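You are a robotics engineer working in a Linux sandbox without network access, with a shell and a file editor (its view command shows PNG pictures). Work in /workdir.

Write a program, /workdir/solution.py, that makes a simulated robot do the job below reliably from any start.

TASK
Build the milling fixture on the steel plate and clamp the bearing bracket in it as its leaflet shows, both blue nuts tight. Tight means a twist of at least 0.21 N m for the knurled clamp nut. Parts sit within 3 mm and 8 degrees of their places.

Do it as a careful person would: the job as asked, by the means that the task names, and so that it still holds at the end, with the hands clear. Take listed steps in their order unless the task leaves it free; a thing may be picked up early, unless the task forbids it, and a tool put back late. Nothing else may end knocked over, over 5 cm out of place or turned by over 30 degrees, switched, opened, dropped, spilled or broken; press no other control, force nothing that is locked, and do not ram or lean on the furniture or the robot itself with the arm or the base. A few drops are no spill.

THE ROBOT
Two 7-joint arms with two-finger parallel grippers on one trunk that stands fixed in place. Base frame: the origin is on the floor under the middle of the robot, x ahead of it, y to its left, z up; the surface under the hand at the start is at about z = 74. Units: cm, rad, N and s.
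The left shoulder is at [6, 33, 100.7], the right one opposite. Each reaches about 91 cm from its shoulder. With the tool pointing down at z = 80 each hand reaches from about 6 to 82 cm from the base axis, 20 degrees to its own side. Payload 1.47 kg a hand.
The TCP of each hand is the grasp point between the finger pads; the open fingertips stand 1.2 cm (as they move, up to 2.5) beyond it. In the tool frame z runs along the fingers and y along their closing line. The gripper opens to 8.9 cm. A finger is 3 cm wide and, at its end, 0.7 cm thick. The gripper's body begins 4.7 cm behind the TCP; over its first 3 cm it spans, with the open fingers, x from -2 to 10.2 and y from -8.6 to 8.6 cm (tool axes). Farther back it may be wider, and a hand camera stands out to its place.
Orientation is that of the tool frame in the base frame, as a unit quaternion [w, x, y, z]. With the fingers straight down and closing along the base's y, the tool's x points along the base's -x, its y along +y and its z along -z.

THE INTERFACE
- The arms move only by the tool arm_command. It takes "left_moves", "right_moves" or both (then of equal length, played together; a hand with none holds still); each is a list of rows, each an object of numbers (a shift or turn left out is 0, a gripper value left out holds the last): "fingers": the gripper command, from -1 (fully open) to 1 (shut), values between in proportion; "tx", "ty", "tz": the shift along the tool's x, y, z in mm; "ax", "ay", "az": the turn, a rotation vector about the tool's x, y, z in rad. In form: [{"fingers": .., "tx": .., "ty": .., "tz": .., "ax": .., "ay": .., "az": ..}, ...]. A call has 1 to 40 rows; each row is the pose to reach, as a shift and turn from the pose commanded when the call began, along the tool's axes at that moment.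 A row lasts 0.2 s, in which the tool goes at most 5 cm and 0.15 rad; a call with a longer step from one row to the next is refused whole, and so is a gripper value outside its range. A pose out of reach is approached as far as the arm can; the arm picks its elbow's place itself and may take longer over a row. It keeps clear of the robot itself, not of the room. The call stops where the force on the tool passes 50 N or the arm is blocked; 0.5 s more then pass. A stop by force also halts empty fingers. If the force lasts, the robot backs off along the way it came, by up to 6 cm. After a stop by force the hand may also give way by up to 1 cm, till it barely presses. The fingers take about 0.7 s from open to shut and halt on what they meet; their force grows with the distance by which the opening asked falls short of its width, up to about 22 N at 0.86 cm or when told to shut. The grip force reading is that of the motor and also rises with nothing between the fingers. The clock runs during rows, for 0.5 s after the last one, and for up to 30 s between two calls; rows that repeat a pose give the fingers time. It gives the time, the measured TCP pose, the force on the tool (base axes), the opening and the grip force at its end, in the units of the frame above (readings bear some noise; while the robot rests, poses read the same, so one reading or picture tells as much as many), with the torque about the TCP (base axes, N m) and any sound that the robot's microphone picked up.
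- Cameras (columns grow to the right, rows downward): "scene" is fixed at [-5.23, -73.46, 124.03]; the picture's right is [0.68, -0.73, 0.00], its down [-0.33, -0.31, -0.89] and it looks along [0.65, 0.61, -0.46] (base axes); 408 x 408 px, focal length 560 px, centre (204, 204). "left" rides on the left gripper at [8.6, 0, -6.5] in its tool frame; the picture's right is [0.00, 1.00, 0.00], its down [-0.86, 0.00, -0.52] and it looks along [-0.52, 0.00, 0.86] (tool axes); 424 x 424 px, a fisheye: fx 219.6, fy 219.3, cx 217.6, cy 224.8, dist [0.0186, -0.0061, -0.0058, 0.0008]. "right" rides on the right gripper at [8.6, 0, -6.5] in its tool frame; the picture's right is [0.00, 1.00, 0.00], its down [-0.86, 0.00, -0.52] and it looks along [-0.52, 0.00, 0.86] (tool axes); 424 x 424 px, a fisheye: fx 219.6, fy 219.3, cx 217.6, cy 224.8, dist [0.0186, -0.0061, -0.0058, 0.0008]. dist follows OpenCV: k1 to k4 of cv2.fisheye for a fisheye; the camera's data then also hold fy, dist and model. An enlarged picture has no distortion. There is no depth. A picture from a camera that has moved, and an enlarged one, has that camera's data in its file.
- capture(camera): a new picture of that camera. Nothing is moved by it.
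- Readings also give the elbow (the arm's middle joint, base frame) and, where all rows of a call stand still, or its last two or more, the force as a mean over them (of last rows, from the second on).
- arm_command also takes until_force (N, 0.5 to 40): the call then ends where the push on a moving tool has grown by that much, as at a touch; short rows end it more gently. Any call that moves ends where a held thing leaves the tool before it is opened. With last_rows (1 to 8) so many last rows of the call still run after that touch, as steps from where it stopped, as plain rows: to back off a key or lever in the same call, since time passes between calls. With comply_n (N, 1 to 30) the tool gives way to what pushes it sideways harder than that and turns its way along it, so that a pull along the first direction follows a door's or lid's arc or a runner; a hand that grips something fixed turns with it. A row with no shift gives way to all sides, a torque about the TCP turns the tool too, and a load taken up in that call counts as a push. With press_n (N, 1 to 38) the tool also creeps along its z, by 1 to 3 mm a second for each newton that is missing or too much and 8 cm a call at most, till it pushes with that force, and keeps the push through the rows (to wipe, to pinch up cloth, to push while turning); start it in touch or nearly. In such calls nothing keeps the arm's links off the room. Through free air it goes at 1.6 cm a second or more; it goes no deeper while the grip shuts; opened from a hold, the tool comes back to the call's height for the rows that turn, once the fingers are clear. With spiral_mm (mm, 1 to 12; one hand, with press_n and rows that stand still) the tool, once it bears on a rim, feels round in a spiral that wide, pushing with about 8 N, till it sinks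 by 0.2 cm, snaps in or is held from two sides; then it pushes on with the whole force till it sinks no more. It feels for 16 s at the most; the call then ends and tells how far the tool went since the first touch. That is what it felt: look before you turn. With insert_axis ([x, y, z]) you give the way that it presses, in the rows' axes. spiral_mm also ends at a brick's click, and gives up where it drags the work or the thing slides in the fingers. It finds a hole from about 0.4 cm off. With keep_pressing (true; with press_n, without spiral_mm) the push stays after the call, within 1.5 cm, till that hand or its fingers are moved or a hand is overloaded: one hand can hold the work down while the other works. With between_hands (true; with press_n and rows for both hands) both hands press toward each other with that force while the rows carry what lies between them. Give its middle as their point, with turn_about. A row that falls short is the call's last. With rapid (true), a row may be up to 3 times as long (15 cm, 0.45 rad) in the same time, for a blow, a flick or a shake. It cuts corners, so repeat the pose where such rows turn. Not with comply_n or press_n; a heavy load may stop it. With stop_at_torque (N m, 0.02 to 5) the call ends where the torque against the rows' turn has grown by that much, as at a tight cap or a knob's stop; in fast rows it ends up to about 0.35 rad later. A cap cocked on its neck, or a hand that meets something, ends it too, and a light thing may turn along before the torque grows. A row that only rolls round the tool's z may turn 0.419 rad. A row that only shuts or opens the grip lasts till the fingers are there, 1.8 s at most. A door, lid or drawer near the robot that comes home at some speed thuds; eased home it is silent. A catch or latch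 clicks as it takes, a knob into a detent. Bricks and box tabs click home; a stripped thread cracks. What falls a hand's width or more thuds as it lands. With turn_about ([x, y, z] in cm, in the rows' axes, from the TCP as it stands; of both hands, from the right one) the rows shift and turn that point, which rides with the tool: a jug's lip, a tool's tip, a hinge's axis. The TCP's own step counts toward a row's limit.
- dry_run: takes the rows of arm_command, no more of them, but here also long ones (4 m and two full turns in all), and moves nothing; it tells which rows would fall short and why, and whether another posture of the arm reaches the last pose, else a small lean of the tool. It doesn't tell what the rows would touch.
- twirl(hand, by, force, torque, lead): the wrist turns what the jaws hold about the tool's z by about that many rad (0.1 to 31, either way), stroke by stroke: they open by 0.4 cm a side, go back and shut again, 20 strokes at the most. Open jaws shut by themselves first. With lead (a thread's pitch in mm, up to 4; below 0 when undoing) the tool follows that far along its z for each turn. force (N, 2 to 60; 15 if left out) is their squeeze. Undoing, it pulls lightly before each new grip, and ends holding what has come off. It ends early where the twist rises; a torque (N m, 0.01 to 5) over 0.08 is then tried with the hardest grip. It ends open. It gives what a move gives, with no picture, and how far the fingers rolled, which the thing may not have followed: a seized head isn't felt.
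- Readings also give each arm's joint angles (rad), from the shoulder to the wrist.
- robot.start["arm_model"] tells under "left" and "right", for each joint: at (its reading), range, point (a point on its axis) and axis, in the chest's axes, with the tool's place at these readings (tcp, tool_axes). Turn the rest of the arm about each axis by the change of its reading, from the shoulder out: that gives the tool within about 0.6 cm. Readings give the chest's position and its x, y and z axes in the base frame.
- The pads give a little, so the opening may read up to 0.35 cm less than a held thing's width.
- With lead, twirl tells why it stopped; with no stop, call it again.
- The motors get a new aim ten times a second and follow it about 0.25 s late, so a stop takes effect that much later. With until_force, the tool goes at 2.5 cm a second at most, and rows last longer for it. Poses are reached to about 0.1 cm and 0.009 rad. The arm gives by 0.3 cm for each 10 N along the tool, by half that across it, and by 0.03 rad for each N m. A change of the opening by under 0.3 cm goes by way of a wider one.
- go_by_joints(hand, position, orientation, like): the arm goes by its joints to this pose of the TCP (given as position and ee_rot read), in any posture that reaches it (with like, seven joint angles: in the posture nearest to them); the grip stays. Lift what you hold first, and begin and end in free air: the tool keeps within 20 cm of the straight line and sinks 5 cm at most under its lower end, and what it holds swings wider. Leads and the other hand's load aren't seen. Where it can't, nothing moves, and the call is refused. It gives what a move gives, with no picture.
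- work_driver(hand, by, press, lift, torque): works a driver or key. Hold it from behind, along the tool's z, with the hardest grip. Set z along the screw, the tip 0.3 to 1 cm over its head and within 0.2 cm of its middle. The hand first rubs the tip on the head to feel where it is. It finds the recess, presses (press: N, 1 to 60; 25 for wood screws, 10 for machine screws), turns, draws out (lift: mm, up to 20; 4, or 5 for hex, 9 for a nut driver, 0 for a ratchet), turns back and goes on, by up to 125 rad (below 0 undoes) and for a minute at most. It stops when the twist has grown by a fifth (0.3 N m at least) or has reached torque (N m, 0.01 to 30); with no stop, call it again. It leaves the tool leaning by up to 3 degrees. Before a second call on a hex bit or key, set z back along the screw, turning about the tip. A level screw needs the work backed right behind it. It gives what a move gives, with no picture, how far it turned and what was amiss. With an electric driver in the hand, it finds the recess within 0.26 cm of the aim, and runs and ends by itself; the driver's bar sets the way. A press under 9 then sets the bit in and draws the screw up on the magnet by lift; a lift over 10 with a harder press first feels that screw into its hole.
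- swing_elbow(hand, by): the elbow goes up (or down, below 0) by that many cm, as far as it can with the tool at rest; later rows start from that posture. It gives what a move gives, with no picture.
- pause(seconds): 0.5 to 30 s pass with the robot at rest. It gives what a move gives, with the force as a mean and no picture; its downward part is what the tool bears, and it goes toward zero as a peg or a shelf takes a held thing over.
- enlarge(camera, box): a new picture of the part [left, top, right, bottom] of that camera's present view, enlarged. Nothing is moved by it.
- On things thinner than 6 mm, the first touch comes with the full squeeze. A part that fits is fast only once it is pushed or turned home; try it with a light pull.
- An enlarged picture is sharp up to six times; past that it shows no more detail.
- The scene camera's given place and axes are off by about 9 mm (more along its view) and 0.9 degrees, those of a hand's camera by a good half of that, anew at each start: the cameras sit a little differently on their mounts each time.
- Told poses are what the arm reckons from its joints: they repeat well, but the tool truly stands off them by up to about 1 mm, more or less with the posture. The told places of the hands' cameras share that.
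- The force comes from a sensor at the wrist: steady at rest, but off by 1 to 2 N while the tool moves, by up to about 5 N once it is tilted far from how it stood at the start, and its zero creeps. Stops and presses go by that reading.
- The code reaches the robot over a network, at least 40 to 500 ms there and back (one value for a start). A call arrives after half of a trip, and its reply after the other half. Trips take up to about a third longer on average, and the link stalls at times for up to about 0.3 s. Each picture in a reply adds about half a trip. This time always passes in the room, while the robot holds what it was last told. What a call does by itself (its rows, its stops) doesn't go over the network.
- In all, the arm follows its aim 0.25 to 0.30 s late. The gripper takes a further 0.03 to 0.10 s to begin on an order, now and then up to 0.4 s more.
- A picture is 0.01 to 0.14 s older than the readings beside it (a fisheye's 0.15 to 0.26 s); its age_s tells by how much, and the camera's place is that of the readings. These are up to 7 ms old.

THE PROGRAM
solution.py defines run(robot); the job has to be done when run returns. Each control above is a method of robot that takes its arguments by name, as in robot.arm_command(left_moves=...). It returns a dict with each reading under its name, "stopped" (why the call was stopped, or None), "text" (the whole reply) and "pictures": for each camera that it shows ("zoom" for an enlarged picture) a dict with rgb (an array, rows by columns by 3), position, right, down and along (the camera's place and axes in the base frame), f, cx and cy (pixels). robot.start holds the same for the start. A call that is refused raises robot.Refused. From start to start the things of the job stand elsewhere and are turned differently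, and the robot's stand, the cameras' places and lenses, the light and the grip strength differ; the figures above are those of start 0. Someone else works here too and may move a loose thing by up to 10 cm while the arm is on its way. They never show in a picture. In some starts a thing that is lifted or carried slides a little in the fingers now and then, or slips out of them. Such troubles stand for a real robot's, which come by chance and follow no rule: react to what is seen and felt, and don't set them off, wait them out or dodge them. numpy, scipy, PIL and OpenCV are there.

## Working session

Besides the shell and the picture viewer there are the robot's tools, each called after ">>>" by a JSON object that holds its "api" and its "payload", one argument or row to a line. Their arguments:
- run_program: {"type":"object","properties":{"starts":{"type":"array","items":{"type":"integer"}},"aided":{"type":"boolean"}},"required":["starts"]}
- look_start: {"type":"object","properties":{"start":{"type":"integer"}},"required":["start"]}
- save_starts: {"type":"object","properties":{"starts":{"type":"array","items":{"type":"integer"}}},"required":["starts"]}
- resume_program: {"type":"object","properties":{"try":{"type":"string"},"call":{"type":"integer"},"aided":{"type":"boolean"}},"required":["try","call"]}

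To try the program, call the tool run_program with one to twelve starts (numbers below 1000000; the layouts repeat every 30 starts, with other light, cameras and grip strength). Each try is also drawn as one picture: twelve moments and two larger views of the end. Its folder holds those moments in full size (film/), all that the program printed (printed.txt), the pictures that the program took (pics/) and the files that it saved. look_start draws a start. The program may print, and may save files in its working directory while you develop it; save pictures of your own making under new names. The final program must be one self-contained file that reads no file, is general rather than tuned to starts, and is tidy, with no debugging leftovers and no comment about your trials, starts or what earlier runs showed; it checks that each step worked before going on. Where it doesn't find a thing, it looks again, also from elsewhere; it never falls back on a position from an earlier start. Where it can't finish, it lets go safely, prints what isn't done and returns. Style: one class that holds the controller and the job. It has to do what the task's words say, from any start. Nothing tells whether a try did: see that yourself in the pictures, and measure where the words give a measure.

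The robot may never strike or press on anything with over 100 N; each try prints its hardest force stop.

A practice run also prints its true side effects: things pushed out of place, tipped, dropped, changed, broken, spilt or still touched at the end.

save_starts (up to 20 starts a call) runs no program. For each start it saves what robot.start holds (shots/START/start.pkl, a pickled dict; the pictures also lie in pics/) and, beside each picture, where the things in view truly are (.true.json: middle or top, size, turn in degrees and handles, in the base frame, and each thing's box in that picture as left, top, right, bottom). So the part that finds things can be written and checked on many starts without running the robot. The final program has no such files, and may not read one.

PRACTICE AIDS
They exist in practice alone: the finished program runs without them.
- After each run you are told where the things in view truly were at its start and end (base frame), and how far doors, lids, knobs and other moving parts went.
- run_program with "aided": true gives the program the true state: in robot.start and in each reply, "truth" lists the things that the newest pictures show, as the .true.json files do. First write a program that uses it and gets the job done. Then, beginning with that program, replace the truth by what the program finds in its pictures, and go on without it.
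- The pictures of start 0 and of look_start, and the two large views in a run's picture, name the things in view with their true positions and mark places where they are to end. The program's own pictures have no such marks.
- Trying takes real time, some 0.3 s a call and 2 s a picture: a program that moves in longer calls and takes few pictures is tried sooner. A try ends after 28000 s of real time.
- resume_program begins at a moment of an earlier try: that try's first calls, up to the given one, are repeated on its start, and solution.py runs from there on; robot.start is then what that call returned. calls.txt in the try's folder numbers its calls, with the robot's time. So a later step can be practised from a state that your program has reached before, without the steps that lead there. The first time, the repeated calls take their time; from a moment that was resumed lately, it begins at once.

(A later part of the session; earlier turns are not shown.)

```bash
cd /workdir && sed -n 1,440p dev/src/c_robot.py
```

```text
# ---------------------------------------------------------------- the controller and the job

ROW_KEYS = ("tx", "ty", "tz", "ax", "ay", "az")
SEARCH_ORDER = ("clamp nut", "heel post", "rest pad", "clamping strap", "bearing bracket", "thick washer", "locating pin")
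SURVEY = [(x, y) for i, x in enumerate((32, 16, 0, -16, -32)) for y in (-16, 6)[::(-1) ** i]]
SIDE_VIEWS = [(3, -5.5, 11), (3, 5.5, 11)]
SURE, FOUND, STILL_THERE = 0.5, 0.37, 0.3
TIGHT, TIGHTEN_TO = 0.21, 0.32
THREAD_PITCH, THREAD_LENGTH, NUT_SEAT = 0.125, 0.78, PLATE_TOP + NUT_HEIGHT
TROUBLES = (RuntimeError, ValueError, cv2.error)


class FixtureBuilder:
    """Drives the robot through the job. A step that does not work out raises RuntimeError and is tried afresh."""

    def __init__(self, robot):
        self.robot = robot
        self.readings = dict(robot.start)
        self.kit = make_kit()
        self.hand = "right"
        self.commanded = {hand: course_of(self.tool(hand), 0) for hand in SHOULDERS}
        self.mount = {hand: np.eye(4) for hand in SHOULDERS}
        self.white = {hand: np.ones(3) for hand in SHOULDERS}
        self.plate = frame((65, 0, PLATE_TOP), turn(z=-np.pi / 2))  # straight ahead, until find_plate has seen it
        self.bench = with_pieces(BARE_TABLE, [BOARD_BLOCK, RACK_BLOCK, PLATE.pieces[0]])
        self.floor = with_pieces(cv2.erode(self.bench, disc(2)), PEGS)
        self.floor[with_pieces(BARE_TABLE, HOLES) > TABLE] = BOARD
        self.backdrop = np.float32(TABLE + np.clip(2.4 * (map_points(0, 1)[..., 1] - 11.5), 0, 27))
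        self.parts = []
        self.held = None
        self.last_seen = {}
        self.barred = []
        self.awkward = []

    # ------------------------------------------------------------ moving

    def tool(self, hand=None):
        w, x, y, z = self.readings[(hand or self.hand) + "_ee_rot"]
        return frame(self.readings[(hand or self.hand) + "_position"], Rotation.from_quat([x, y, z, w]).as_matrix())

    def reading(self, name):
        return self.readings[f"{self.hand}_{name}"]

    def rows(self, courses):
        """The courses as rows of the arm's commands, with turns that run on smoothly past half a turn."""
        rows, last = [], np.zeros(3)
        for course in courses:
            step = invert(tool_pose(self.commanded[self.hand])) @ tool_pose(course)
            short = Rotation.from_matrix(step[:3, :3]).as_rotvec()
            long = short * (1 - 2 * np.pi / (np.linalg.norm(short) + 1e-9))
            last = short if np.linalg.norm(short - last) <= np.linalg.norm(long - last) else long
            rows.append(dict(zip(ROW_KEYS, np.r_[10 * step[:3, 3], last].tolist())))
        return rows

    def command(self, control, aim, **arguments):
        """Calls a control, keeps track of the course that the hand was last told, and tells whether it got to its aim."""
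        try:
            self.readings.update(control(**arguments))
        except self.robot.Refused as refusal:
            raise RuntimeError(f"a move was refused: {refusal}") from refusal
        measured = course_of(self.tool(), (self.commanded[self.hand][3] + aim[3]) / 2)
        usual = np.repeat([0.12, 0.012], 3)
        arrived = not self.readings["stopped"] and (np.abs(measured - aim) < 6 * usual).all()
        self.commanded[self.hand] = aim + 0.25 * np.clip(measured - aim, -usual, usual) if arrived else measured
        if self.held and self.reading("gripper_width") < 0.4:
            part, self.held = self.held, None
            self.lose(part, self.tool() @ part.grip)
            self.set_fingers(part.width + FINGER_PLAY)
            raise RuntimeError(f"the {part.kind.name} slipped out of the fingers")
        return arrived

    def play(self, courses, **options):
        """Runs the hand through the courses, one to a row. Tells whether it arrived."""
        for first in range(0, len(courses), 40):
            some = courses[first:first + 40]
            if not self.command(self.robot.arm_command, some[-1], **{self.hand + "_moves": self.rows(some)}, **options):
                return False
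        return True

    def glide(self, tool, pace=2.0, **options):
        """Goes straight to a nearby tool pose by pace cm a row."""
        start = self.commanded[self.hand]
        end = course_of(tool, start[3])
        return self.play(subdivide([start, end, end], pace, 0.1), **options)

    def set_fingers(self, width):
        row = {"fingers": float(np.clip(1 - 2 * width / FULL_OPENING, -1, 1))}
        self.command(self.robot.arm_command, self.commanded[self.hand], **{self.hand + "_moves": [row]})

    def reaches(self, waypoints):
        reply = self.robot.dry_run(**{self.hand + "_moves": self.rows(subdivide(waypoints, 30, 0.8)[:40])})
        return not reply.get(self.hand + " hand would fall short")

    def bearing(self, point):
        return np.arctan2(*(point - SHOULDERS[self.hand])[1::-1])

    def course_to(self, tool):
        return course_of(tool, self.bearing(tool[:3, 3]))

    def route(self, end):
        """Waypoints to a course: up, across where nothing stands in the way and the arm reaches, and down."""
        start = self.commanded[self.hand]
        points = np.vstack(hand_points(self.reading("gripper_width")))
        if self.held:
            points = np.vstack([points, apply(self.held.grip, self.held.kind.skin)])
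        layers = self.obstacles(self.held)

        def blocked(tools):
            return collides(layers, invert(self.plate) @ tools, points, 3)

        def moved(course, height, inward=0):
            return np.r_[course[:2] - turn(z=self.bearing(course[:3]))[:2, 0] * inward, max(course[2], height), course[3:]]

        rises = spaced(0, 25, 0.25)
        tops = [moved(course, course[2] + rises[blocked(np.array([raised(tool_pose(course), rise) for rise in rises])).argmin()])
                for course in (start, end)]
        for inward, lift in product((0, 4, 9, 15), (0, 1, 2, 3.5, 5, 8, 12, 17, 23)):
            across = [tops[0], *(moved(top, min(tops[0][2], tops[1][2]) + lift, inward) for top in tops), tops[1]]
            tools = np.array([tool_pose(course) for course in subdivide(across, 1.5, 0.1)])
            if np.isfinite(arm_strain(self.hand, tools, swing_limit=np.pi, slack=0.6)).all() and not blocked(tools).any():
                return [start, *across, end]
        return None

    def go(self, tool, onward=()):
        """Goes to a tool pose if the arm can get there and then to each onward pose. Else gives the pose that fails."""
        end = self.course_to(tool)
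        waypoints = self.route(end)
        later = [self.course_to(pose) for pose in onward]
        if waypoints is None or not self.reaches(waypoints + later):
            passed = sum(self.reaches(waypoints + later[:count]) for count in range(1, len(later))) if waypoints else 0
            return onward[passed] if onward else tool
        steps = subdivide(waypoints[:2], 2.5, 0.14) + subdivide(waypoints[1:-1], 4.5, 0.14)
        if not self.play(steps + subdivide([waypoints[-2], end, end], 2.5, 0.14)):
            raise RuntimeError("the hand was stopped on its way")
        for _ in range(2):
            if apart(self.tool(), tool) > 0.15:
                self.play([end] * 2)
                self.commanded[self.hand] = course_of(self.tool(), end[3])
        return None

    def travel(self, tool, hand, onward=()):
        """Takes a hand to a tool pose, with the other one out of the way. A pose that it cannot reach is barred."""
        wrist_flipped = abs(self.reading("joint angles")[4]) > 2.2
        if hand != self.hand or wrist_flipped and not self.held:
            self.park()
            self.hand = hand
        failed = self.go(tool, onward)
        if failed is not None and not self.held:
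            self.park()
            failed = self.go(tool, onward)
        if failed is not None:
            self.barred.append((hand, failed))
        return failed is None

    def unwind(self):
        """Takes the hand to its parking place by the joints, into the posture that leaves them the most room."""
        parked = PARKED[self.hand]
        x, y, z, w = Rotation.from_matrix(tool_pose(parked)[:3, :3]).as_quat().tolist()
        self.commanded[self.hand] = parked
        try:
            self.command(self.robot.go_by_joints, parked, hand=self.hand, position=parked[:3].tolist(),
                         orientation=[w, x, y, z], like=ELBOW_UP)
        except RuntimeError:
            self.commanded[self.hand] = self.course_to(self.tool())

    def parked(self):
        return apart(self.tool(), tool_pose(PARKED[self.hand])) < 2

    def park(self):
        if not self.parked():
            with suppress(RuntimeError):
                self.go(tool_pose(PARKED[self.hand]))
        for rise, inward in () if self.parked() else ((4, 0), (8, 12)):
            self.glide(frame(turn(z=self.bearing(self.tool()[:3, 3])) @ [-inward, 0, rise]) @ self.tool())
        if not self.parked() or np.abs(self.reading("joint angles"))[[2, 4]].max() > 0.6:
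            self.unwind()
        if not self.parked():
            raise RuntimeError("the hand found no way back")

    # ------------------------------------------------------------ what stands where

    def pieces(self, parts):
        return [apply(part.pose, piece) for part in parts for piece in part.kind.shape.pieces]

    def heights_of(self, parts, ground=BARE_TABLE):
        return with_pieces(ground, [apply(invert(self.plate), piece) for piece in self.pieces(parts)])

    def obstacles(self, without=None):
        ground = with_pieces(np.maximum(self.bench, self.backdrop), [NEXT_BENCH, *UPRIGHTS])
        return with_margins(self.heights_of((part for part in self.parts if part is not without), ground))

    def roofs(self):
        """The placed parts that a dropped one may come to lie on or under."""
        return [part for part in self.parts if part.placed and not part.kind.round]

    def hidden(self, points, tools, without=None):
        """For each tool pose, the share of the points that placed parts hide from the hand's camera."""
        heights = self.heights_of(part for part in self.parts if part.placed and part is not without)
        return hidden_share(heights, apply(invert(self.plate), points), (invert(self.plate) @ tools @ CAMERA)[:, :3, 3])

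    def effort(self, hand, tools):
        cost = arm_strain(hand, tools)
        for barred_hand, barred in self.barred:
            if barred_hand == hand:
                alike = np.einsum("nij,ij->n", tools[:, :3, :3], barred[:3, :3]) > 1 + 2 * np.cos(0.3)
                cost[alike & (np.linalg.norm(tools[:, :3, 3] - barred[:3, 3], axis=1) < 3)] = np.inf
        return cost

    def clearance_cost(self, layers, tools, width):
        """Nothing where the hand has room to hold and let go this width, more where it is tight, infinite if too tight."""
        tools = invert(self.plate) @ tools
        cost = np.zeros(len(tools))
        hands = map(hand_points, (width + FINGER_PLAY, width))
        for (fingers, body), (extra, penalty) in product(hands, ((0, np.inf), (1, 0.4))):
            levels = np.repeat([extra, 1 + extra], [len(fingers), len(body)])
            still = np.flatnonzero(np.isfinite(cost))
            cost[still[collides(layers, tools[still], np.vstack([fingers, body]), levels)]] += penalty
        return cost

    def heights_over_floor(self, kind, axes, middles):
        """How high each point of a part's skin would be over the bench, for each of these places of its middle."""
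        points = apply(invert(self.plate), middles[..., None, :] + kind.skin @ axes.T)
        return points[..., 2] - self.floor[map_cells(points)]

    def loose(self, kind):
        return [part for part in self.parts if part.kind is kind and not part.placed]

    def missing(self, kind):
        return len(kind.places) - sum(part.kind is kind for part in self.parts)

    def forget(self, part):
        self.parts = [other for other in self.parts if other is not part]

    def lose(self, part, pose):
        self.forget(part)
        self.last_seen[part.kind.name] = pose[:3, 3]

    def set_aside(self, part):
        """Forgets a part, and has searches try all other spots before this one."""
        self.forget(part)
        self.awkward.append(part.pose[:3, 3])

    # ------------------------------------------------------------ looking

    def look(self, point, radius):
        """An enlarged picture of what lies within radius of a point, by the working hand's camera."""
        lens = self.robot.start["pictures"][self.hand]
        x, y, z = apply(invert(self.tool() @ CAMERA @ self.mount[self.hand]), point)
        off_axis = np.hypot(x, y) + 1e-9
        middle = np.array([lens["cx"], lens["cy"]]) + lens["f"] * np.arctan2(off_axis, z) * np.array([x, y]) / off_axis
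        half = max(35, lens["f"] * np.arctan(radius / np.hypot(off_axis, z)))
        box = np.clip(np.r_[middle - half, middle + half], 0, lens["rgb"].shape[0]).astype(int).tolist()
        picture = self.robot.enlarge(camera=self.hand, box=box)["pictures"]["zoom"]
        return make_view(picture, self.tool(), self.reading("gripper_width"), self.mount[self.hand], self.white[self.hand])

    def view_from(self, point, offset, pitch, radius, hand=None, heading=None, swing=0.0, wanted=None):
        """Looks at a point with the tool as nearly as it can at this pitch and with the point at this offset from it,
        and so that no placed part hides the wanted points."""
        layers = self.obstacles()
        options = lattice(np.arange(0, 1.01, 0.1), (1, 1.25, 1.5), (0, -0.3, 0.3, -0.7, 0.7, -1.3, 1.3))
        wish = np.abs(options - [pitch, 1, 0]) @ [3, 3, 1.5]
        choices = []
        for side in [hand] if hand else SHOULDERS:
            ahead = np.arctan2(*(point - SHOULDERS[side])[1::-1]) + swing if heading is None else heading
            tools = np.array([tool_pose([*point, ahead + aside, tilt, 0]) @ frame(-scale * np.array(offset))
                              for tilt, scale, aside in options])
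            costs = wish + self.effort(side, tools) + 0.8 * (side != self.hand) + 0.05 * abs(point[1] - SHOULDERS[side][1])
            if wanted is not None:
                costs += 10 * self.hidden(wanted, tools)
            costs[collides(layers, invert(self.plate) @ tools, np.vstack(hand_points(FULL_OPENING)), 3)] = np.inf
            choices += [(cost, side, tool) for cost, tool in zip(costs, tools) if np.isfinite(cost)]
        for _, side, tool in sorted(choices, key=lambda choice: choice[0])[:30]:
            if np.isfinite(self.effort(side, tool[None])[0]) and self.travel(tool, side):
                return self.look(point, radius)
        raise RuntimeError("no hand can get a view of that place")

    def find_plate(self):
        for x, y in ((48, -12), (52, -22), (52, 0)):
            end = np.array([x, y, 104, 0, 0.3, 0])
            self.play(subdivide([self.commanded[self.hand], end, end], 4.5, 0.14))
            middle = np.array([x + 18, y + 8, PLATE_TOP])
            view = overhead(self.look(middle, 32), middle, 36)
            pose, shown = plate_in(view, frame(middle, self.plate[:3, :3]), 24, np.radians(np.arange(-21, 22, 3)))
            if shown > 0.6:
                self.plate = frame((*pose[:2, 3], PLATE_TOP), turn(z=np.arctan2(pose[1, 0], pose[0, 0])))
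                return
        raise RuntimeError("the plate was not found")

    def calibrate_camera(self, hand):
        views = [self.view_from(self.plate[:3, 3], offset, pitch, 13, hand, swing=swing) for offset, pitch, swing in (
            ((1, 0, 14), 0.1, 0.7), ((0, 0, 18), 0.3, 0), ((2, 0, 13), 0.8, 0), ((1, 0, 14), 0.1, -0.7))]
        self.plate, self.mount[hand] = calibrate(views, self.plate)
        steel = apply(self.plate, lattice(range(-11, 12, 2), (-3, 3), [0]))[None]
        colours = np.vstack([sample(view.rgb, to_pixels(view, steel))[0] for view in views]) + 1
        self.white[hand] = self.white[hand] * np.median(colours / colours[:, 1:2], 0)

    def plate_as_seen(self):
        """The plate's pose by the camera where it is now, which takes out the arm's own errors."""
        view = self.look(self.plate[:3, 3], 15)
        guesses = (self.plate, plate_in(view, self.plate, 1.5)[0])
        starts = [frame((*guess[:2, 3], PLATE_TOP), self.plate[:3, :3]) for guess in guesses]
        return best_supported([view], PLATE, [
            fit([view], PLATE, start, [0.2, 0.2, 0.1, 0.004, 0.004, 0.008], (0.4, 0.3, 0.2, 0.12, 0.08)) for start in starts])

    def survey(self, spots):
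        """Views from above of spots given in the plate's frame."""
        return [self.view_from(apply(self.plate, (x, y, BOARD)), (0, 0, 22), 0.3, 14.5, heading=0) for x, y in spots]

    def take_stock(self, views, kinds, patience, thorough=False, doubting=False):
        """Takes a close look at what the views hint at, till no part of these kinds is missing or unsure.
        When doubting, also at what was taken for a loose part of another kind."""
        open_ground = cv2.dilate(self.backdrop, disc(2)) <= TABLE
        for kind in sorted(kinds, key=lambda kind: SEARCH_ORDER.index(kind.name)):
            bearers = [] if kind.colour == "steel" else [roof.kind.name for roof in self.roofs()]
            known = self.pieces(part for part in self.parts if part.kind is kind
                                or (part.placed or not doubting) and part.kind.name not in bearers)
            spots = sightings(views, self.plate, kind, known, open_ground, thorough)[:self.missing(kind) + patience]
            for point in sorted((apply(self.plate, spot) for spot in spots), key=self.was_awkward):
                if self.missing(kind) or any(part.shown < SURE for part in self.loose(kind)):
                    self.identify(kind, self.over_bench(point))

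    def was_awkward(self, point):
        return any(np.linalg.norm((point - other)[:2]) < 2.5 for other in self.awkward)

    def over_bench(self, point):
        return np.r_[point[:2], PLATE_TOP + self.bench[map_cells(apply(invert(self.plate), point))] + 1]

    def identify(self, kind, point):
        """Looks at a spot from two sides, and notes the part if one of this kind lies there."""
        for _ in range(2):
            radius, wanted = kind.radius + 2, ring(point, 0.8, 0.3)[:, :3]
            views = [self.view_from(point, SIDE_VIEWS[0], 0, radius, wanted=wanted)]
            views.append(self.view_from(point, SIDE_VIEWS[1], self.commanded[self.hand][4], radius, self.hand, wanted=wanted))
            pose = self.recognise(views, kind, point)
            shown = clarity(views, kind, pose)
            if shown < STILL_THERE or np.linalg.norm(pose[:3, 3] - point) < 1.4:
                break
            point = pose[:3, 3]
        if shown > FOUND:
            self.note(Record(kind=kind, pose=pose, shown=shown, placed=False, twist=0.0))

    def note(self, found):
        """Adds a part to those known, unless one that shows better is in the same spot or its kind is complete."""
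        def within(a, b):
            return b.kind.shape.inside(apply(invert(b.pose) @ a.pose, 0.5 * a.kind.skin)).mean()

        rivals = [part for part in self.parts if apart(found.pose, part.pose) < (0.8 if part.placed else 1.3)
                  or within(found, part) > 0.25 or not part.placed and within(part, found) > 0.15]
        if all(found.shown > rival.shown and not rival.placed for rival in rivals):
            self.parts.append(found)
            for rival in rivals:
                self.lose(rival, rival.pose)
            if self.missing(found.kind) < 0:
                self.forget(min(self.loose(found.kind), key=lambda part: part.shown))

    def recognise(self, views, kind, point):
        """The pose near a point in which a part of this kind best explains the views, rather resting than floating."""
        def plausible(gap):
            return np.interp(gap, (-0.45, -0.25, 0.3, 0.5), (0, 1, 1, 0.65))

        def weigh(axes):
            return plausible(self.heights_over_floor(kind, axes, point + level).min(1)[:, None] + rises).ravel()

        def gaps(pose):
            return self.heights_over_floor(kind, pose[:3, :3], pose[:3, 3])

        def merit(pose):
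            evidence = support(views, kind.shape, pose) - CHANCE + COLOUR_WEIGHT * contrast(views, kind, pose)
            return evidence.sum() * plausible(gaps(pose).min())

        detail = min(14, 36 / kind.radius)
        reach = 1.2 + kind.radius / 3
        level, rises = lattice(*[spaced(-reach, reach, 1.4 / detail)] * 2, [0]), spaced(-2.4, 3.4, 0.2)
        shifts = (level[:, None] + rises[:, None] * UP).reshape(-1, 3)
        turns = [self.plate[:3, :3] @ axes for axes in kind.turns]
        guesses = likely_poses(views, kind.shape, point, turns, shifts, 6, detail, weigh, kind.colour if kind.round else None)
        poses = [fit(views, kind.shape, guess, [0.4] * 3 + [0.15] * 3, np.array([3.5, 2.8, 1.7, 1.1, 0.7]) * first)
                 for guess in guesses for first in (1 / detail, 0.5 / detail)]
        pose = max(poses, key=merit)
        if abs(pose[2, 2]) > np.cos(0.6):
            axes = turn(z=np.arctan2(pose[1, 0], pose[0, 0])) @ (np.eye(3) if pose[2, 2] > 0 else TOOL_DOWN)
            flat = fit(views, kind.shape, frame(pose[:3, 3], axes), [0.3, 0.3, 0.3, 1e-4, 1e-4, 0.05], (0.15, 0.08, 0.05))
            if support(views, kind.shape, flat).mean() > 0.88 * support(views, kind.shape, pose).mean():
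                pose = flat
        gap = gaps(pose)
        on_one_level = np.ptp(gap - apply(pose, kind.skin)[:, 2]) < 0.01
        return raised(pose, -gap.min()) if on_one_level and abs(gap.min()) < 0.35 else pose

    def search(self, kind, place):
        """Looks for a part of a kind: round where one was last, at the place that it was meant for, then all over."""
        point = self.last_seen.pop(kind.name, None)
        if point is not None:
            x, y, _ = apply(invert(self.plate), point)
            spots = [(x + dx, np.clip(y + dy, -18, 7)) for dx, dy in ((-5, -5), (5, 1))]
            self.take_stock(self.survey(spots), [kind], patience=2, thorough=True)
            for spot in (apply(self.plate, place[:3, 3]), self.over_bench(point)):
                if self.missing(kind):
                    self.identify(kind, spot)
        for doubting, (dx, dy) in enumerate(((7, 5), (-5, -3))):
            if not self.loose(kind):
                self.take_stock(self.survey([(x + dx, y + dy) for x, y in SURVEY]), [kind], 7, True, doubting)

    # ------------------------------------------------------------ planning

    def over_stroke(self, costs, stroke):
        """For costs of evenly spaced spins, the worst within a clockwise stroke from each."""
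        steps = round(stroke * costs.shape[-1] / (2 * np.pi))
        return np.max([np.roll(costs, step, -1) for step in range(steps + 1)], 0)

    def grasp_costs(self, hand, kind, pose, layers, stroke=0.0):
        """For a part at this pose, the cost of each grasp of its kind and the tool pose that has it."""
        grasps = kind.grasps
        tools = pose @ kind.alike[None] @ grasps.tools[:, None]
        costs = self.effort(hand, tools.reshape(-1, 4, 4)).reshape(tools.shape[:2])
        costs += 3 * tools[..., 2, 1] ** 2 + 20 * np.abs(kind.alike[:, 2, 1])
        for width in np.unique(grasps.widths):
            open_to = np.isfinite(costs) & (grasps.widths == width)[:, None]
            costs[open_to] += self.clearance_cost(layers, tools[open_to], width)
        costs = self.over_stroke(costs, stroke)
        return Record(costs=costs.min(1), tools=tools[np.arange(len(costs)), costs.argmin(1)])

    def grasp_tables(self, part, pose, layers, stroke=0.0):
        return {hand: self.grasp_costs(hand, part.kind, pose, layers, stroke) for hand in SHOULDERS}

    def link(self, part, source, target):
        """The cheapest hand and grasp that suit two poses of a part."""
        grasps = part.kind.grasps
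        totals = {hand: source[hand].costs + target[hand].costs + grasps.costs + 0.2 * (hand != self.hand)
                  for hand in SHOULDERS}
        hand = min(totals, key=lambda side: totals[side].min())
        best = totals[hand].argmin()
        return Record(cost=totals[hand][best], part=part, hand=hand, grasp=grasps.tools[best], width=grasps.widths[best],
                      tool=source[hand].tools[best], target=target[hand].tools[best], rest=None)

    def resting_poses(self, part):
        """Where a part can be set down on the board to be taken afresh: the upright poses, and those on its side."""
        kind = part.kind
        free = np.uint8(self.obstacles(part)[0] < BOARD + 0.2) * np.uint8(self.bench == BOARD)
        spots = lattice(range(-16, 17, 2), (-11, -13, -15), [0])
        room = CELL * cv2.distanceTransform(free, cv2.DIST_L2, 5)[map_cells(spots)]
```

```bash
cd /workdir && sed -n 441,905p dev/src/c_robot.py
```

```text
        spot = spots[np.argmax(np.minimum(room, kind.radius + 3) - 0.03 * np.abs(apply(self.plate, spots)[:, 1]))]
        headings = [turn(z=heading) for heading in np.radians(np.arange(0, 360, 45))]
        return [[self.plate @ frame(spot + UP * (BOARD - (kind.points @ axes[2]).min()), axes) for axes in attitudes]
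                for attitudes in (headings[:1 if kind.round else 8], [axes @ turn(x=np.pi / 2) for axes in headings])]

    def plan_for(self, part, goal):
        """The first move of a part toward its goal: straight there if that is easy, else to a resting place.
        Where the fingers cannot get low enough to lay it on its side, it is let go from a little above."""
        layers = self.obstacles(part)
        here, there = self.grasp_tables(part, part.pose, layers), self.grasp_tables(part, goal, layers, part.kind.stroke)
        best = self.link(part, here, there)
        upright, lying = self.resting_poses(part)
        onward = [(0, there)]
        for rests, drops, worth in ((upright, [0], 4), (lying, (0, 0.4, 0.8, 1.2), 9)):
            for rest in rests if best.cost > worth else []:
                between = self.grasp_tables(part, rest, layers)
                remaining = 1 + min(30, *(cost + self.link(part, between, tables).cost for cost, tables in onward))
                if rests is upright:
                    onward.append((remaining, between))
                for drop in drops:
                    if remaining + 4 * drop < best.cost:
                        step = self.link(part, here, self.grasp_tables(part, raised(rest, drop), layers) if drop else between)
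                        step.cost, step.rest = step.cost + remaining + 4 * drop, raised(rest, drop)
                        best = min(best, step, key=lambda option: option.cost)
        return best

    def plan(self, kind, place):
        """The next move toward filling a place, if there is one: which part, by which hand and grasp, and where to."""
        steps = [self.plan_for(part, raised(self.plate @ place, kind.gap)) for part in self.loose(kind)]
        return min((step for step in steps if np.isfinite(step.cost)), key=lambda step: step.cost, default=None)

    # ------------------------------------------------------------ taking and placing

    def drag(self, part):
        """Draws a part toward open ground with the shut fingertips pressed on its top, if a hand can get there."""
        skin, layers = apply(part.pose, part.kind.skin), self.obstacles(part)
        top = skin[skin[:, 2] > skin[:, 2].max() - 0.15].mean(0)
        shares = spaced(0, 1, 0.25)

        def hindrance(way):
            swept = apply(invert(self.plate), skin + shares[:, None, None] * way + 0.4 * UP)
            rubbing = (swept[..., 2] < layers[(0, *map_cells(swept))]).mean()
            return 100 * rubbing + np.linalg.norm(swept[-1].mean(0) - (0, -12, BOARD))

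        way = min(ring((0, 0, 0), 4, 1.5)[:, :3], key=hindrance)
        tools = np.array([tool_pose([*top, heading, pitch, 0]) @ frame((1.3, 0, -fingertip(0)))
                          for heading, pitch in lattice(spaced(-2, 2, 0.2), spaced(0.2, 1, 0.1))])
        paths = [frame(share * way) @ tools for share in shares]
        room = sum(self.clearance_cost(layers, path, 0) for path in paths)
        costs = [(cost, hand, tool) for hand in SHOULDERS
                 for cost, tool in zip(room + sum(self.effort(hand, path) for path in paths), tools) if np.isfinite(cost)]
        for _, hand, tool in sorted(costs, key=lambda choice: choice[0])[:12]:
            if self.travel(raised(tool, 3), hand, [tool, frame(way) @ tool]):
                self.set_fingers(0)
                if not self.glide(raised(tool, -0.6), 0.15, until_force=3):
                    self.glide(frame(way) @ self.tool(), 0.2, press_n=4, insert_axis=self.downward())
                self.glide(raised(self.tool(), 3), 0.8)
                self.set_fingers(FULL_OPENING / 2)
                return

    def downward(self):
        return (-UP @ self.tool()[:3, :3]).tolist()

    def last_look(self, part):
        """A part's pose by a look from where the hand is, or None if it is not there. If it is hidden, touch has to tell."""
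        kind = part.kind
        if self.hidden(apply(part.pose, kind.skin), self.tool()[None], part)[0] > 0.4:
            return part.pose
        view = self.look(part.pose[:3, 3], kind.radius + 1.2)
        seen = locate(view, kind.shape, part.pose, [0.2, 0.2, 0.04, 0.01, 0.01, 0.01 if kind.round else 0.03])
        return seen if apart(seen, part.pose) < 0.7 and clarity([view], kind, seen) > STILL_THERE else None

    def reach_for(self, step):
        """Puts the open fingers round a part, aiming by a last look. Gives the way back, or None if the part is gone."""
        part, kind = step.part, step.part.kind
        closing = step.tool[:3, 1]
        away = UP - closing[2] * closing
        lowest = apply(step.tool, hand_points(step.width)[0])[:, 2].min()
        back = frame(away * max(apply(part.pose, kind.points)[:, 2].max() + 1.2 - lowest, 2.5) / away[2])
        if not self.travel(back @ step.tool, step.hand, [step.tool, step.target]):
            raise RuntimeError(f"the arm cannot take the {kind.name} that way")
        self.set_fingers(step.width + FINGER_PLAY)
        seen = self.last_look(part)
        if seen is not None:
            tool = seen @ invert(part.pose) @ step.tool
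            part.pose, part.width = seen, step.width
            self.glide(back @ tool)
            if self.glide(tool, 0.4, until_force=6) or apart(self.tool(), tool) < 0.25:
                part.grip = invert(self.tool()) @ tool @ invert(step.grasp)
                return back @ tool
            self.glide(back @ tool)
        self.barred.append((self.hand, step.tool))
        return None

    def way_out(self, part):
        """The least sideways shift that brings the held part out from under a placed one, so that it can be lifted."""
        shifts = np.array([frame(shift) for shift in sorted(lattice(*[spaced(-3, 3, 0.25)] * 2, [0]), key=np.linalg.norm)])
        poses = invert(self.plate) @ shifts @ raised(part.pose, 0.4)
        if not collides(with_margins(self.heights_of(self.roofs())), poses[:1], part.kind.skin, 0)[0]:
            return shifts[0]
        layers = self.obstacles(part)
        room = self.clearance_cost(layers, shifts @ raised(self.tool(), 0.4), part.width)
        return shifts[np.argmin(collides(layers, poses, part.kind.skin, 1) | np.isinf(room))]

    def lift(self, part, above):
        """Lifts the part that the fingers have shut on. Tells whether it came free."""
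        start, shift = self.tool(), self.way_out(part)
        if shift[:3, 3].any():
            self.glide(shift @ raised(start, 0.15), 0.2, until_force=6)
            above = frame((*(self.tool() - start)[:2, 3], 0)) @ above
        return self.glide(above, 0.5, until_force=12)

    def miss(self, part):
        """Forgets a part that was not as it seemed: it has been moved, or if it never showed well it was a mistake."""
        if part.shown < SURE:
            self.set_aside(part)
        else:
            self.lose(part, part.pose)

    def pick(self, step):
        part = step.part
        above = self.reach_for(step)
        if above is None:
            self.miss(part)
            raise RuntimeError(f"the {part.kind.name} is not as it was")
        self.set_fingers(0)
        if abs(self.reading("gripper_width") - step.width + 0.05) > 0.35:
            self.set_fingers(step.width + FINGER_PLAY)
            self.glide(above)
            self.miss(part)
            raise RuntimeError(f"the fingers missed the {part.kind.name}")
        self.held, part.origin = part, self.tool() @ part.grip
        part.grip[1, 3] = 0
        if not self.lift(part, above):
            self.let_go(part)
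            part.placed = any(apart(part.pose, self.plate @ place) < 1.2 for place in part.kind.places if part.kind.stroke)
            if not part.placed:
                self.barred.append((self.hand, step.tool))
                self.lose(part, part.pose)
            raise RuntimeError(f"the {part.kind.name} is held fast")

    def check_hold(self):
        """Sees how the part really sits in the fingers, and tells how far that is from what was thought."""
        part, kind, tool = self.held, self.held.kind, self.tool()
        expected = tool @ part.grip
        view = self.look(expected[:3, 3], kind.radius + 1.2)
        turns = [(0, angle, 0) for angle in np.radians(np.arange(-42, 43, 6))]
        poses = [locate(view, kind.shape, raised(expected, -slide), [0.1, 0.08, 0.08, 0.005, 0.03, 0.005], tool[:3, :3])
                 for slide in (0, 0.4, 0.8)]
        poses.append(locate(view, kind.shape, expected, [0.4, 0.08, 0.3, 0.005, 0.05, 0.005], tool[:3, :3], turns))
        shown = np.array([clarity([view], kind, pose) for pose in poses])
        if shown.max() < 0.2:
            raise RuntimeError(f"the {kind.name} does not show in the fingers")
        aside = np.array([np.linalg.norm((pose - expected)[:2, 3]) for pose in poses])
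        part.pose = poses[np.argmax(shown - np.minimum([0, 0.06, 0.06, 0.12] + 0.3 * aside, 0.13))]
        part.grip = invert(tool) @ part.pose
        return np.abs(apply(part.pose, kind.skin) - apply(expected, kind.skin)).max()

    def carry(self, goal, height, stroke=0.0):
        """Brings the held part to this height over its goal, and gives the goal as turned to suit the hand."""
        part, kind = self.held, self.held.kind
        alike = spins(72) if kind.round else kind.alike
        tools = goal @ alike @ invert(part.grip)
        layers = self.obstacles(part)
        room = np.minimum(*(self.clearance_cost(layers, raised(tools, rise), part.width) + 8 * rise for rise in (0, 0.25)))
        for _ in range(5):
            costs = self.over_stroke(self.effort(self.hand, tools) + room + 20 * np.abs(alike[:, 2, 1]), stroke)
            best = costs.argmin()
            if np.isfinite(costs[best]) and self.travel(raised(tools[best], height), self.hand, [tools[best]]):
                return goal @ alike[best]
        raise RuntimeError(f"the arm cannot bring the {kind.name} there")

    def hover(self, goal, height, stroke=0.0):
        """Like carry, but comes anew if the part turns out to have slid in the fingers."""
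        for _ in range(3):
            turned_goal = self.carry(goal, height, stroke)
            if self.check_hold() < 0.35:
                break
        return turned_goal

    def aim(self, goal):
        """The tool pose that puts the held part at the goal, with as little turning as its shape allows."""
        part = self.held
        if part.kind.round:
            between = goal[:3, :3].T @ self.tool()[:3, :3] @ part.grip[:3, :3]
            goal = goal @ frame(axes=turn(z=np.arctan2(between[1, 0] - between[0, 1], between[0, 0] + between[1, 1])))
        return goal @ invert(part.grip)

    def let_go(self, part):
        self.held = None
        self.set_fingers(part.width + FINGER_PLAY)
        lowest = apply(self.tool(), hand_points(part.width)[0])[:, 2].min()
        self.glide(raised(self.tool(), max(apply(part.pose, part.kind.points)[:, 2].max() + 1.2 - lowest, 2)), 0.8)

    def set_down(self, rest, watching=True):
        """Puts the held part down on the bench, and looks how it has come to lie."""
        part = self.held
        rest = self.hover(rest, 1.5) if watching else self.carry(rest, 1.5)
        tool = self.aim(rest)
        self.glide(raised(tool, 0.5 if watching else 1.5))
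        self.glide(raised(tool, -0.5), 0.06, until_force=3)
        part.pose = self.tool() @ part.grip
        self.let_go(part)
        self.lose(part, part.pose)
        self.identify(part.kind, self.over_bench(part.pose[:3, 3]))

    def insert(self, place):
        """Puts the held part in its place on the plate, or starts it on its thread."""
        part, kind = self.held, self.held.kind
        entry = kind.entry - kind.gap
        for attempt in range(4):
            goal = self.hover(raised(self.plate @ place, kind.gap), entry + 0.8, kind.stroke)
            goal = self.plate_as_seen() @ invert(self.plate) @ goal
            tool = self.aim(goal)
            home = tool[2, 3] + (THREAD_LENGTH + 0.2 if kind.stroke else 0.25 + 0.6 * kind.gap + 2 * slant(goal))
            self.glide(raised(tool, entry + 0.4))
            self.glide(raised(tool, -0.3), 0.12, until_force=4 if kind.stroke else 6)
            if attempt and self.tool()[2, 3] > home:
                self.feel_in()
            if self.tool()[2, 3] < home + 0.1 * bool(kind.stroke) and (not kind.stroke or self.start_thread(part)):
                part.pose = raised(self.plate @ place, THREAD_LENGTH if kind.stroke else 0)
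                self.let_go(part)
                part.placed = self.shows_in_place(part)
                if part.placed:
                    return
                self.lose(part, part.pose)
                raise RuntimeError(f"the {kind.name} does not show in its place")
            self.glide(raised(self.tool(), tool[2, 3] + entry + 0.8 - self.tool()[2, 3]), 0.4)
        raise RuntimeError(f"the {kind.name} did not go home")

    def feel_in(self):
        self.play([self.commanded[self.hand]] * 3, press_n=9, spiral_mm=4, insert_axis=self.downward())
        self.commanded[self.hand] = course_of(self.tool(), self.commanded[self.hand][3])

    def shows_in_place(self, part):
        """Whether a part shows where it was put, if need be from other sides."""
        point, radius = part.pose[:3, 3], part.kind.radius + 1.2
        for offset in (None, *SIDE_VIEWS):
            view = self.view_from(point, offset, 0, radius, self.hand) if offset else self.look(point, radius)
            seen = locate(view, part.kind.shape, part.pose, [0.14, 0.14, 0.05, 0.02, 0.02, 0.03])
            if apart(seen, part.pose) < 0.45 and clarity([view], part.kind, seen) > STILL_THERE:
                return True
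        return False

    # ------------------------------------------------------------ the nuts

    def round_nut(self, nut, headings):
        """Courses with the tool at these headings round a nut's axis, as it now stands to the nut."""
        return [np.r_[nut.pose[:3, 3] + turn(z=heading) @ nut.arm, heading, nut.lean] for heading in headings]

    def take_bearings(self, nut):
        course = self.commanded[self.hand]
        nut.arm, nut.lean = turn(z=-course[3]) @ (course[:3] - nut.pose[:3, 3]), course[4:]

    def swing(self, nut, heading, pace=0.14, **options):
        """Turns the hand round a nut's axis to a heading. Tells whether it got there."""
        start = self.commanded[self.hand][3]
        headings = np.linspace(start, heading, int(abs(heading - start) / pace) + 2)
        return self.play(self.round_nut(nut, headings), **options, **({"rapid": True} if pace > 0.15 else {}))

    def stroke_limits(self, nut):
        """The first and last heading of the longest stroke that the arm can make from here round a nut."""
        now = self.commanded[self.hand]
        headings = now[3] + 0.1 * np.arange(-52, 53)
        tools = np.array([tool_pose(course) for course in self.round_nut(nut, headings)])
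        room = self.clearance_cost(self.obstacles(nut), raised(tools, 0.15), nut.width)
        stretches = np.cumsum(~np.isfinite(arm_strain(self.hand, tools) + room) & (headings != now[3]))
        free = headings[stretches == stretches[52]][1:]
        for trim in (0.05, 0.15, 0.25, 0.35):
            first, last = np.quantile(np.r_[free, now[3]], (1 - trim, trim))
            way = np.r_[np.linspace(now[3], first, 12), np.linspace(first, last, 20)]
            if first - last > 0.3 and self.reaches([now, *self.round_nut(nut, way)]):
                return first, last
        self.barred.append((self.hand, self.tool()))
        raise RuntimeError("the arm has no room to turn the nut")

    def load(self, nut):
        """The force on the tool, and the twist that it bears about a nut's axis."""
        force = np.array(self.reading("force"))
        return np.r_[force, self.reading("ft_torque")[2] + np.cross(self.tool()[:3, 3] - nut.pose[:3, 3], force)[2] / 100]

    def start_thread(self, nut):
        """Turns the held nut on the end of its stud under a light push, and tries by a light pull whether it has taken."""
        nut.pose = self.tool() @ nut.grip
        self.take_bearings(nut)
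        heading = self.commanded[self.hand][3] - nut.kind.stroke
        self.swing(nut, heading, press_n=4, insert_axis=self.downward(), stop_at_torque=0.2)
        self.commanded[self.hand] = course_of(self.tool(), heading)
        before = self.tool()
        self.glide(raised(before, 1.2), 0.08, until_force=7)
        return apart(self.tool(), before) < 0.4

    def torque_here(self, nut):
        return self.commanded[self.hand][3], self.load(nut)[3]

    def final_stroke(self, nut, first, last):
        """Turns a nut that is near its seat in small steps, up to the twist aimed at. Gives the most that it bore.
        The wrist's zero changes with the heading, so it is read with open fingers at both ends of the stroke."""
        def twists(readings, zeros):
            headings, torques = np.transpose(readings)
            return torques - np.interp(headings, *np.transpose(sorted(zeros)))

        zeros = [self.torque_here(nut)]
        self.swing(nut, min(first, zeros[0][0] + 1.2))
        zeros.append(self.torque_here(nut))
        self.set_fingers(0)
        readings = []
        for heading in np.arange(zeros[1][0], min(last, zeros[1][0] - 0.1), -0.035)[1:31]:
            self.swing(nut, heading)
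            readings.append(self.torque_here(nut))
            if twists(readings, zeros)[-1] > TIGHTEN_TO:
                break
        self.set_fingers(nut.width + FINGER_PLAY)
        self.sink(nut, zeros[1][0])
        return twists(readings, [zeros[1], self.torque_here(nut)]).max()

    def running_stroke(self, nut, first, last):
        """Turns a free nut by a whole stroke, quickly while it is far from its seat. Tells whether it has come snug.
        The force that goes with the grip shows how far the hand is off the nut's axis."""
        brisk = 0.3 if np.abs(nut.lean).max() < 0.05 else 0.14
        self.swing(nut, first, brisk)
        self.set_fingers(0)
        pace, torque = (brisk, 0.25) if nut.pose[2, 3] - NUT_SEAT > 0.28 else (0.14, 0.12)
        snug = not self.swing(nut, last, pace, stop_at_torque=torque)
        held = self.load(nut)
        self.set_fingers(nut.width + FINGER_PLAY)
        self.sink(nut, first)
        if not snug:
            nut.pose = frame((*np.clip(0.007 * (held - self.load(nut))[:2], -0.08, 0.08), 0)) @ nut.pose
        return snug

    def sink(self, nut, since):
        """Notes how far the nut has gone down its thread since the hand had that heading."""
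        travel = THREAD_PITCH * (since - self.commanded[self.hand][3]) / (2 * np.pi)
        nut.pose = raised(nut.pose, -np.clip(nut.pose[2, 3] - NUT_SEAT, 0, max(travel, 0)))

    def tighten(self, nut):
        """Screws a started nut down stroke by stroke, and tightens it."""
        rise = nut.pose[2, 3] - NUT_SEAT
        tables = self.grasp_tables(nut, raised(nut.pose, -rise), self.obstacles(nut), nut.kind.stroke)
        step = self.link(nut, tables, tables)
        step.tool = raised(step.tool, rise)
        if not np.isfinite(step.cost):
            self.barred = []
            raise RuntimeError("no way to turn the nut was found")
        if self.reach_for(step) is None:
            raise RuntimeError("the fingers did not get round the nut")
        self.take_bearings(nut)
        snug, nut.twist, good_strokes = nut.twist > 0.1, 0.0, 0
        try:
            for _ in range(60):
                if snug:
                    nut.twist = self.final_stroke(nut, *self.stroke_limits(nut))
                    snug, good_strokes = nut.twist > 0.1, good_strokes + (nut.twist > TIGHT + 0.04)
                else:
                    snug = self.running_stroke(nut, *self.stroke_limits(nut))
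                if nut.twist > TIGHTEN_TO - 0.02 or good_strokes >= 3 and nut.twist > TIGHT + 0.04:
                    break
        finally:
            self.let_go(nut)
        if nut.twist < TIGHT + 0.04:
            raise RuntimeError("the nut did not come tight")
        nut.pose = raised(nut.pose, NUT_SEAT - nut.pose[2, 3])
        if not self.shows_in_place(nut):
            raise RuntimeError("the nut does not show on its seat")

    # ------------------------------------------------------------ the job

    def empty_hand(self):
        """After a step that failed: puts down what the hand still holds, to be looked for afresh."""
        part = self.held
        upright, lying = self.resting_poses(part)
        for drop, rest in product((0, 0.5, 1.2), [*upright, part.origin, *lying]):
            if self.held:
                with suppress(RuntimeError):
                    self.set_down(raised(rest, drop), watching=False)
        if self.held:
            self.glide(raised(self.tool(), PLATE_TOP + TABLE - self.tool()[2, 3]), 0.3, until_force=3)
            part.pose = self.tool() @ part.grip
            self.let_go(part)
            self.lose(part, part.pose)

    def persist(self, tries, failure, step, *arguments):
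        """Repeats a step while it raises or tells that there is more to do."""
        for _ in range(tries):
            try:
                if not step(*arguments):
                    return
            except TROUBLES as trouble:
                print(f"Trying again: {trouble}.")
                if self.held:
                    with suppress(*TROUBLES):
                        self.empty_hand()
        raise RuntimeError(failure)

    def try_otherwise(self, kind):
        """With no way to take a part: first has the whole bench searched afresh, and the next time drags the part."""
        self.barred = []
        for part in self.loose(kind):
            if self.was_awkward(part.pose[:3, 3]) and part.shown > SURE:
                self.lose(part, part.pose)
                self.drag(part)
            else:
                self.set_aside(part)

    def advance(self, kind, place):
        """Moves a part into a place, or nearer to it. Tells whether there is more to do."""
        if any(part.placed and part.kind is kind and apart(part.pose, self.plate @ place) < 1.2 for part in self.parts):
            return False
        if kind.name in self.last_seen and self.missing(kind) or not self.loose(kind):
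            self.search(kind, place)
        step = self.plan(kind, place)
        if step is None:
            self.try_otherwise(kind)
            raise RuntimeError(f"no {kind.name} was found that a hand can take")
        self.pick(step)
        if step.rest is None:
            self.insert(place)
        else:
            self.set_down(step.rest)
        return True

    def prepare(self):
        for self.hand in ("left", "right", "left", "right"):
            if not self.parked():
                self.unwind()
        self.find_plate()
        for hand in ("left", "right"):
            self.calibrate_camera(hand)
        views = self.survey(SURVEY)
        self.backdrop = backdrop(views, self.plate)
        self.take_stock(views, self.kit, patience=4)

    def nuts(self):
        return [part for part in self.parts if part.placed and part.kind.stroke]

    def report(self):
        for kind in self.kit:
            count = len(kind.places) - sum(part.placed for part in self.parts if part.kind is kind)
            if count:
                print(f"Not done: {count} x {kind.name} not in place.")
        twists = [nut.twist for nut in self.nuts()]
        print(f"Twist measured on the nuts (N m): {', '.join(f'{twist:.2f}' for twist in twists) or 'none'}.")
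        if sum(twist >= TIGHT for twist in twists) < len(STUDS):
            print("Not done: not both nuts are tight.")

    def build(self):
        try:
            self.persist(3, "the bench could not be surveyed", self.prepare)
            for kind in self.kit:
                for place in kind.places:
                    self.persist(14, f"a {kind.name} could not be put in its place", self.advance, kind, place)
            for nut in self.nuts() + self.nuts()[:1]:
                self.persist(6, "a nut could not be tightened", self.tighten, nut)
        except RuntimeError as trouble:
            print(f"Stopping: {trouble}.")
        try:
            self.persist(2, "a hand could not be parked", self.park)
        except RuntimeError as trouble:
            print(f"Not done: {trouble}.")
        self.report()


def run(robot):
    FixtureBuilder(robot).build()
```

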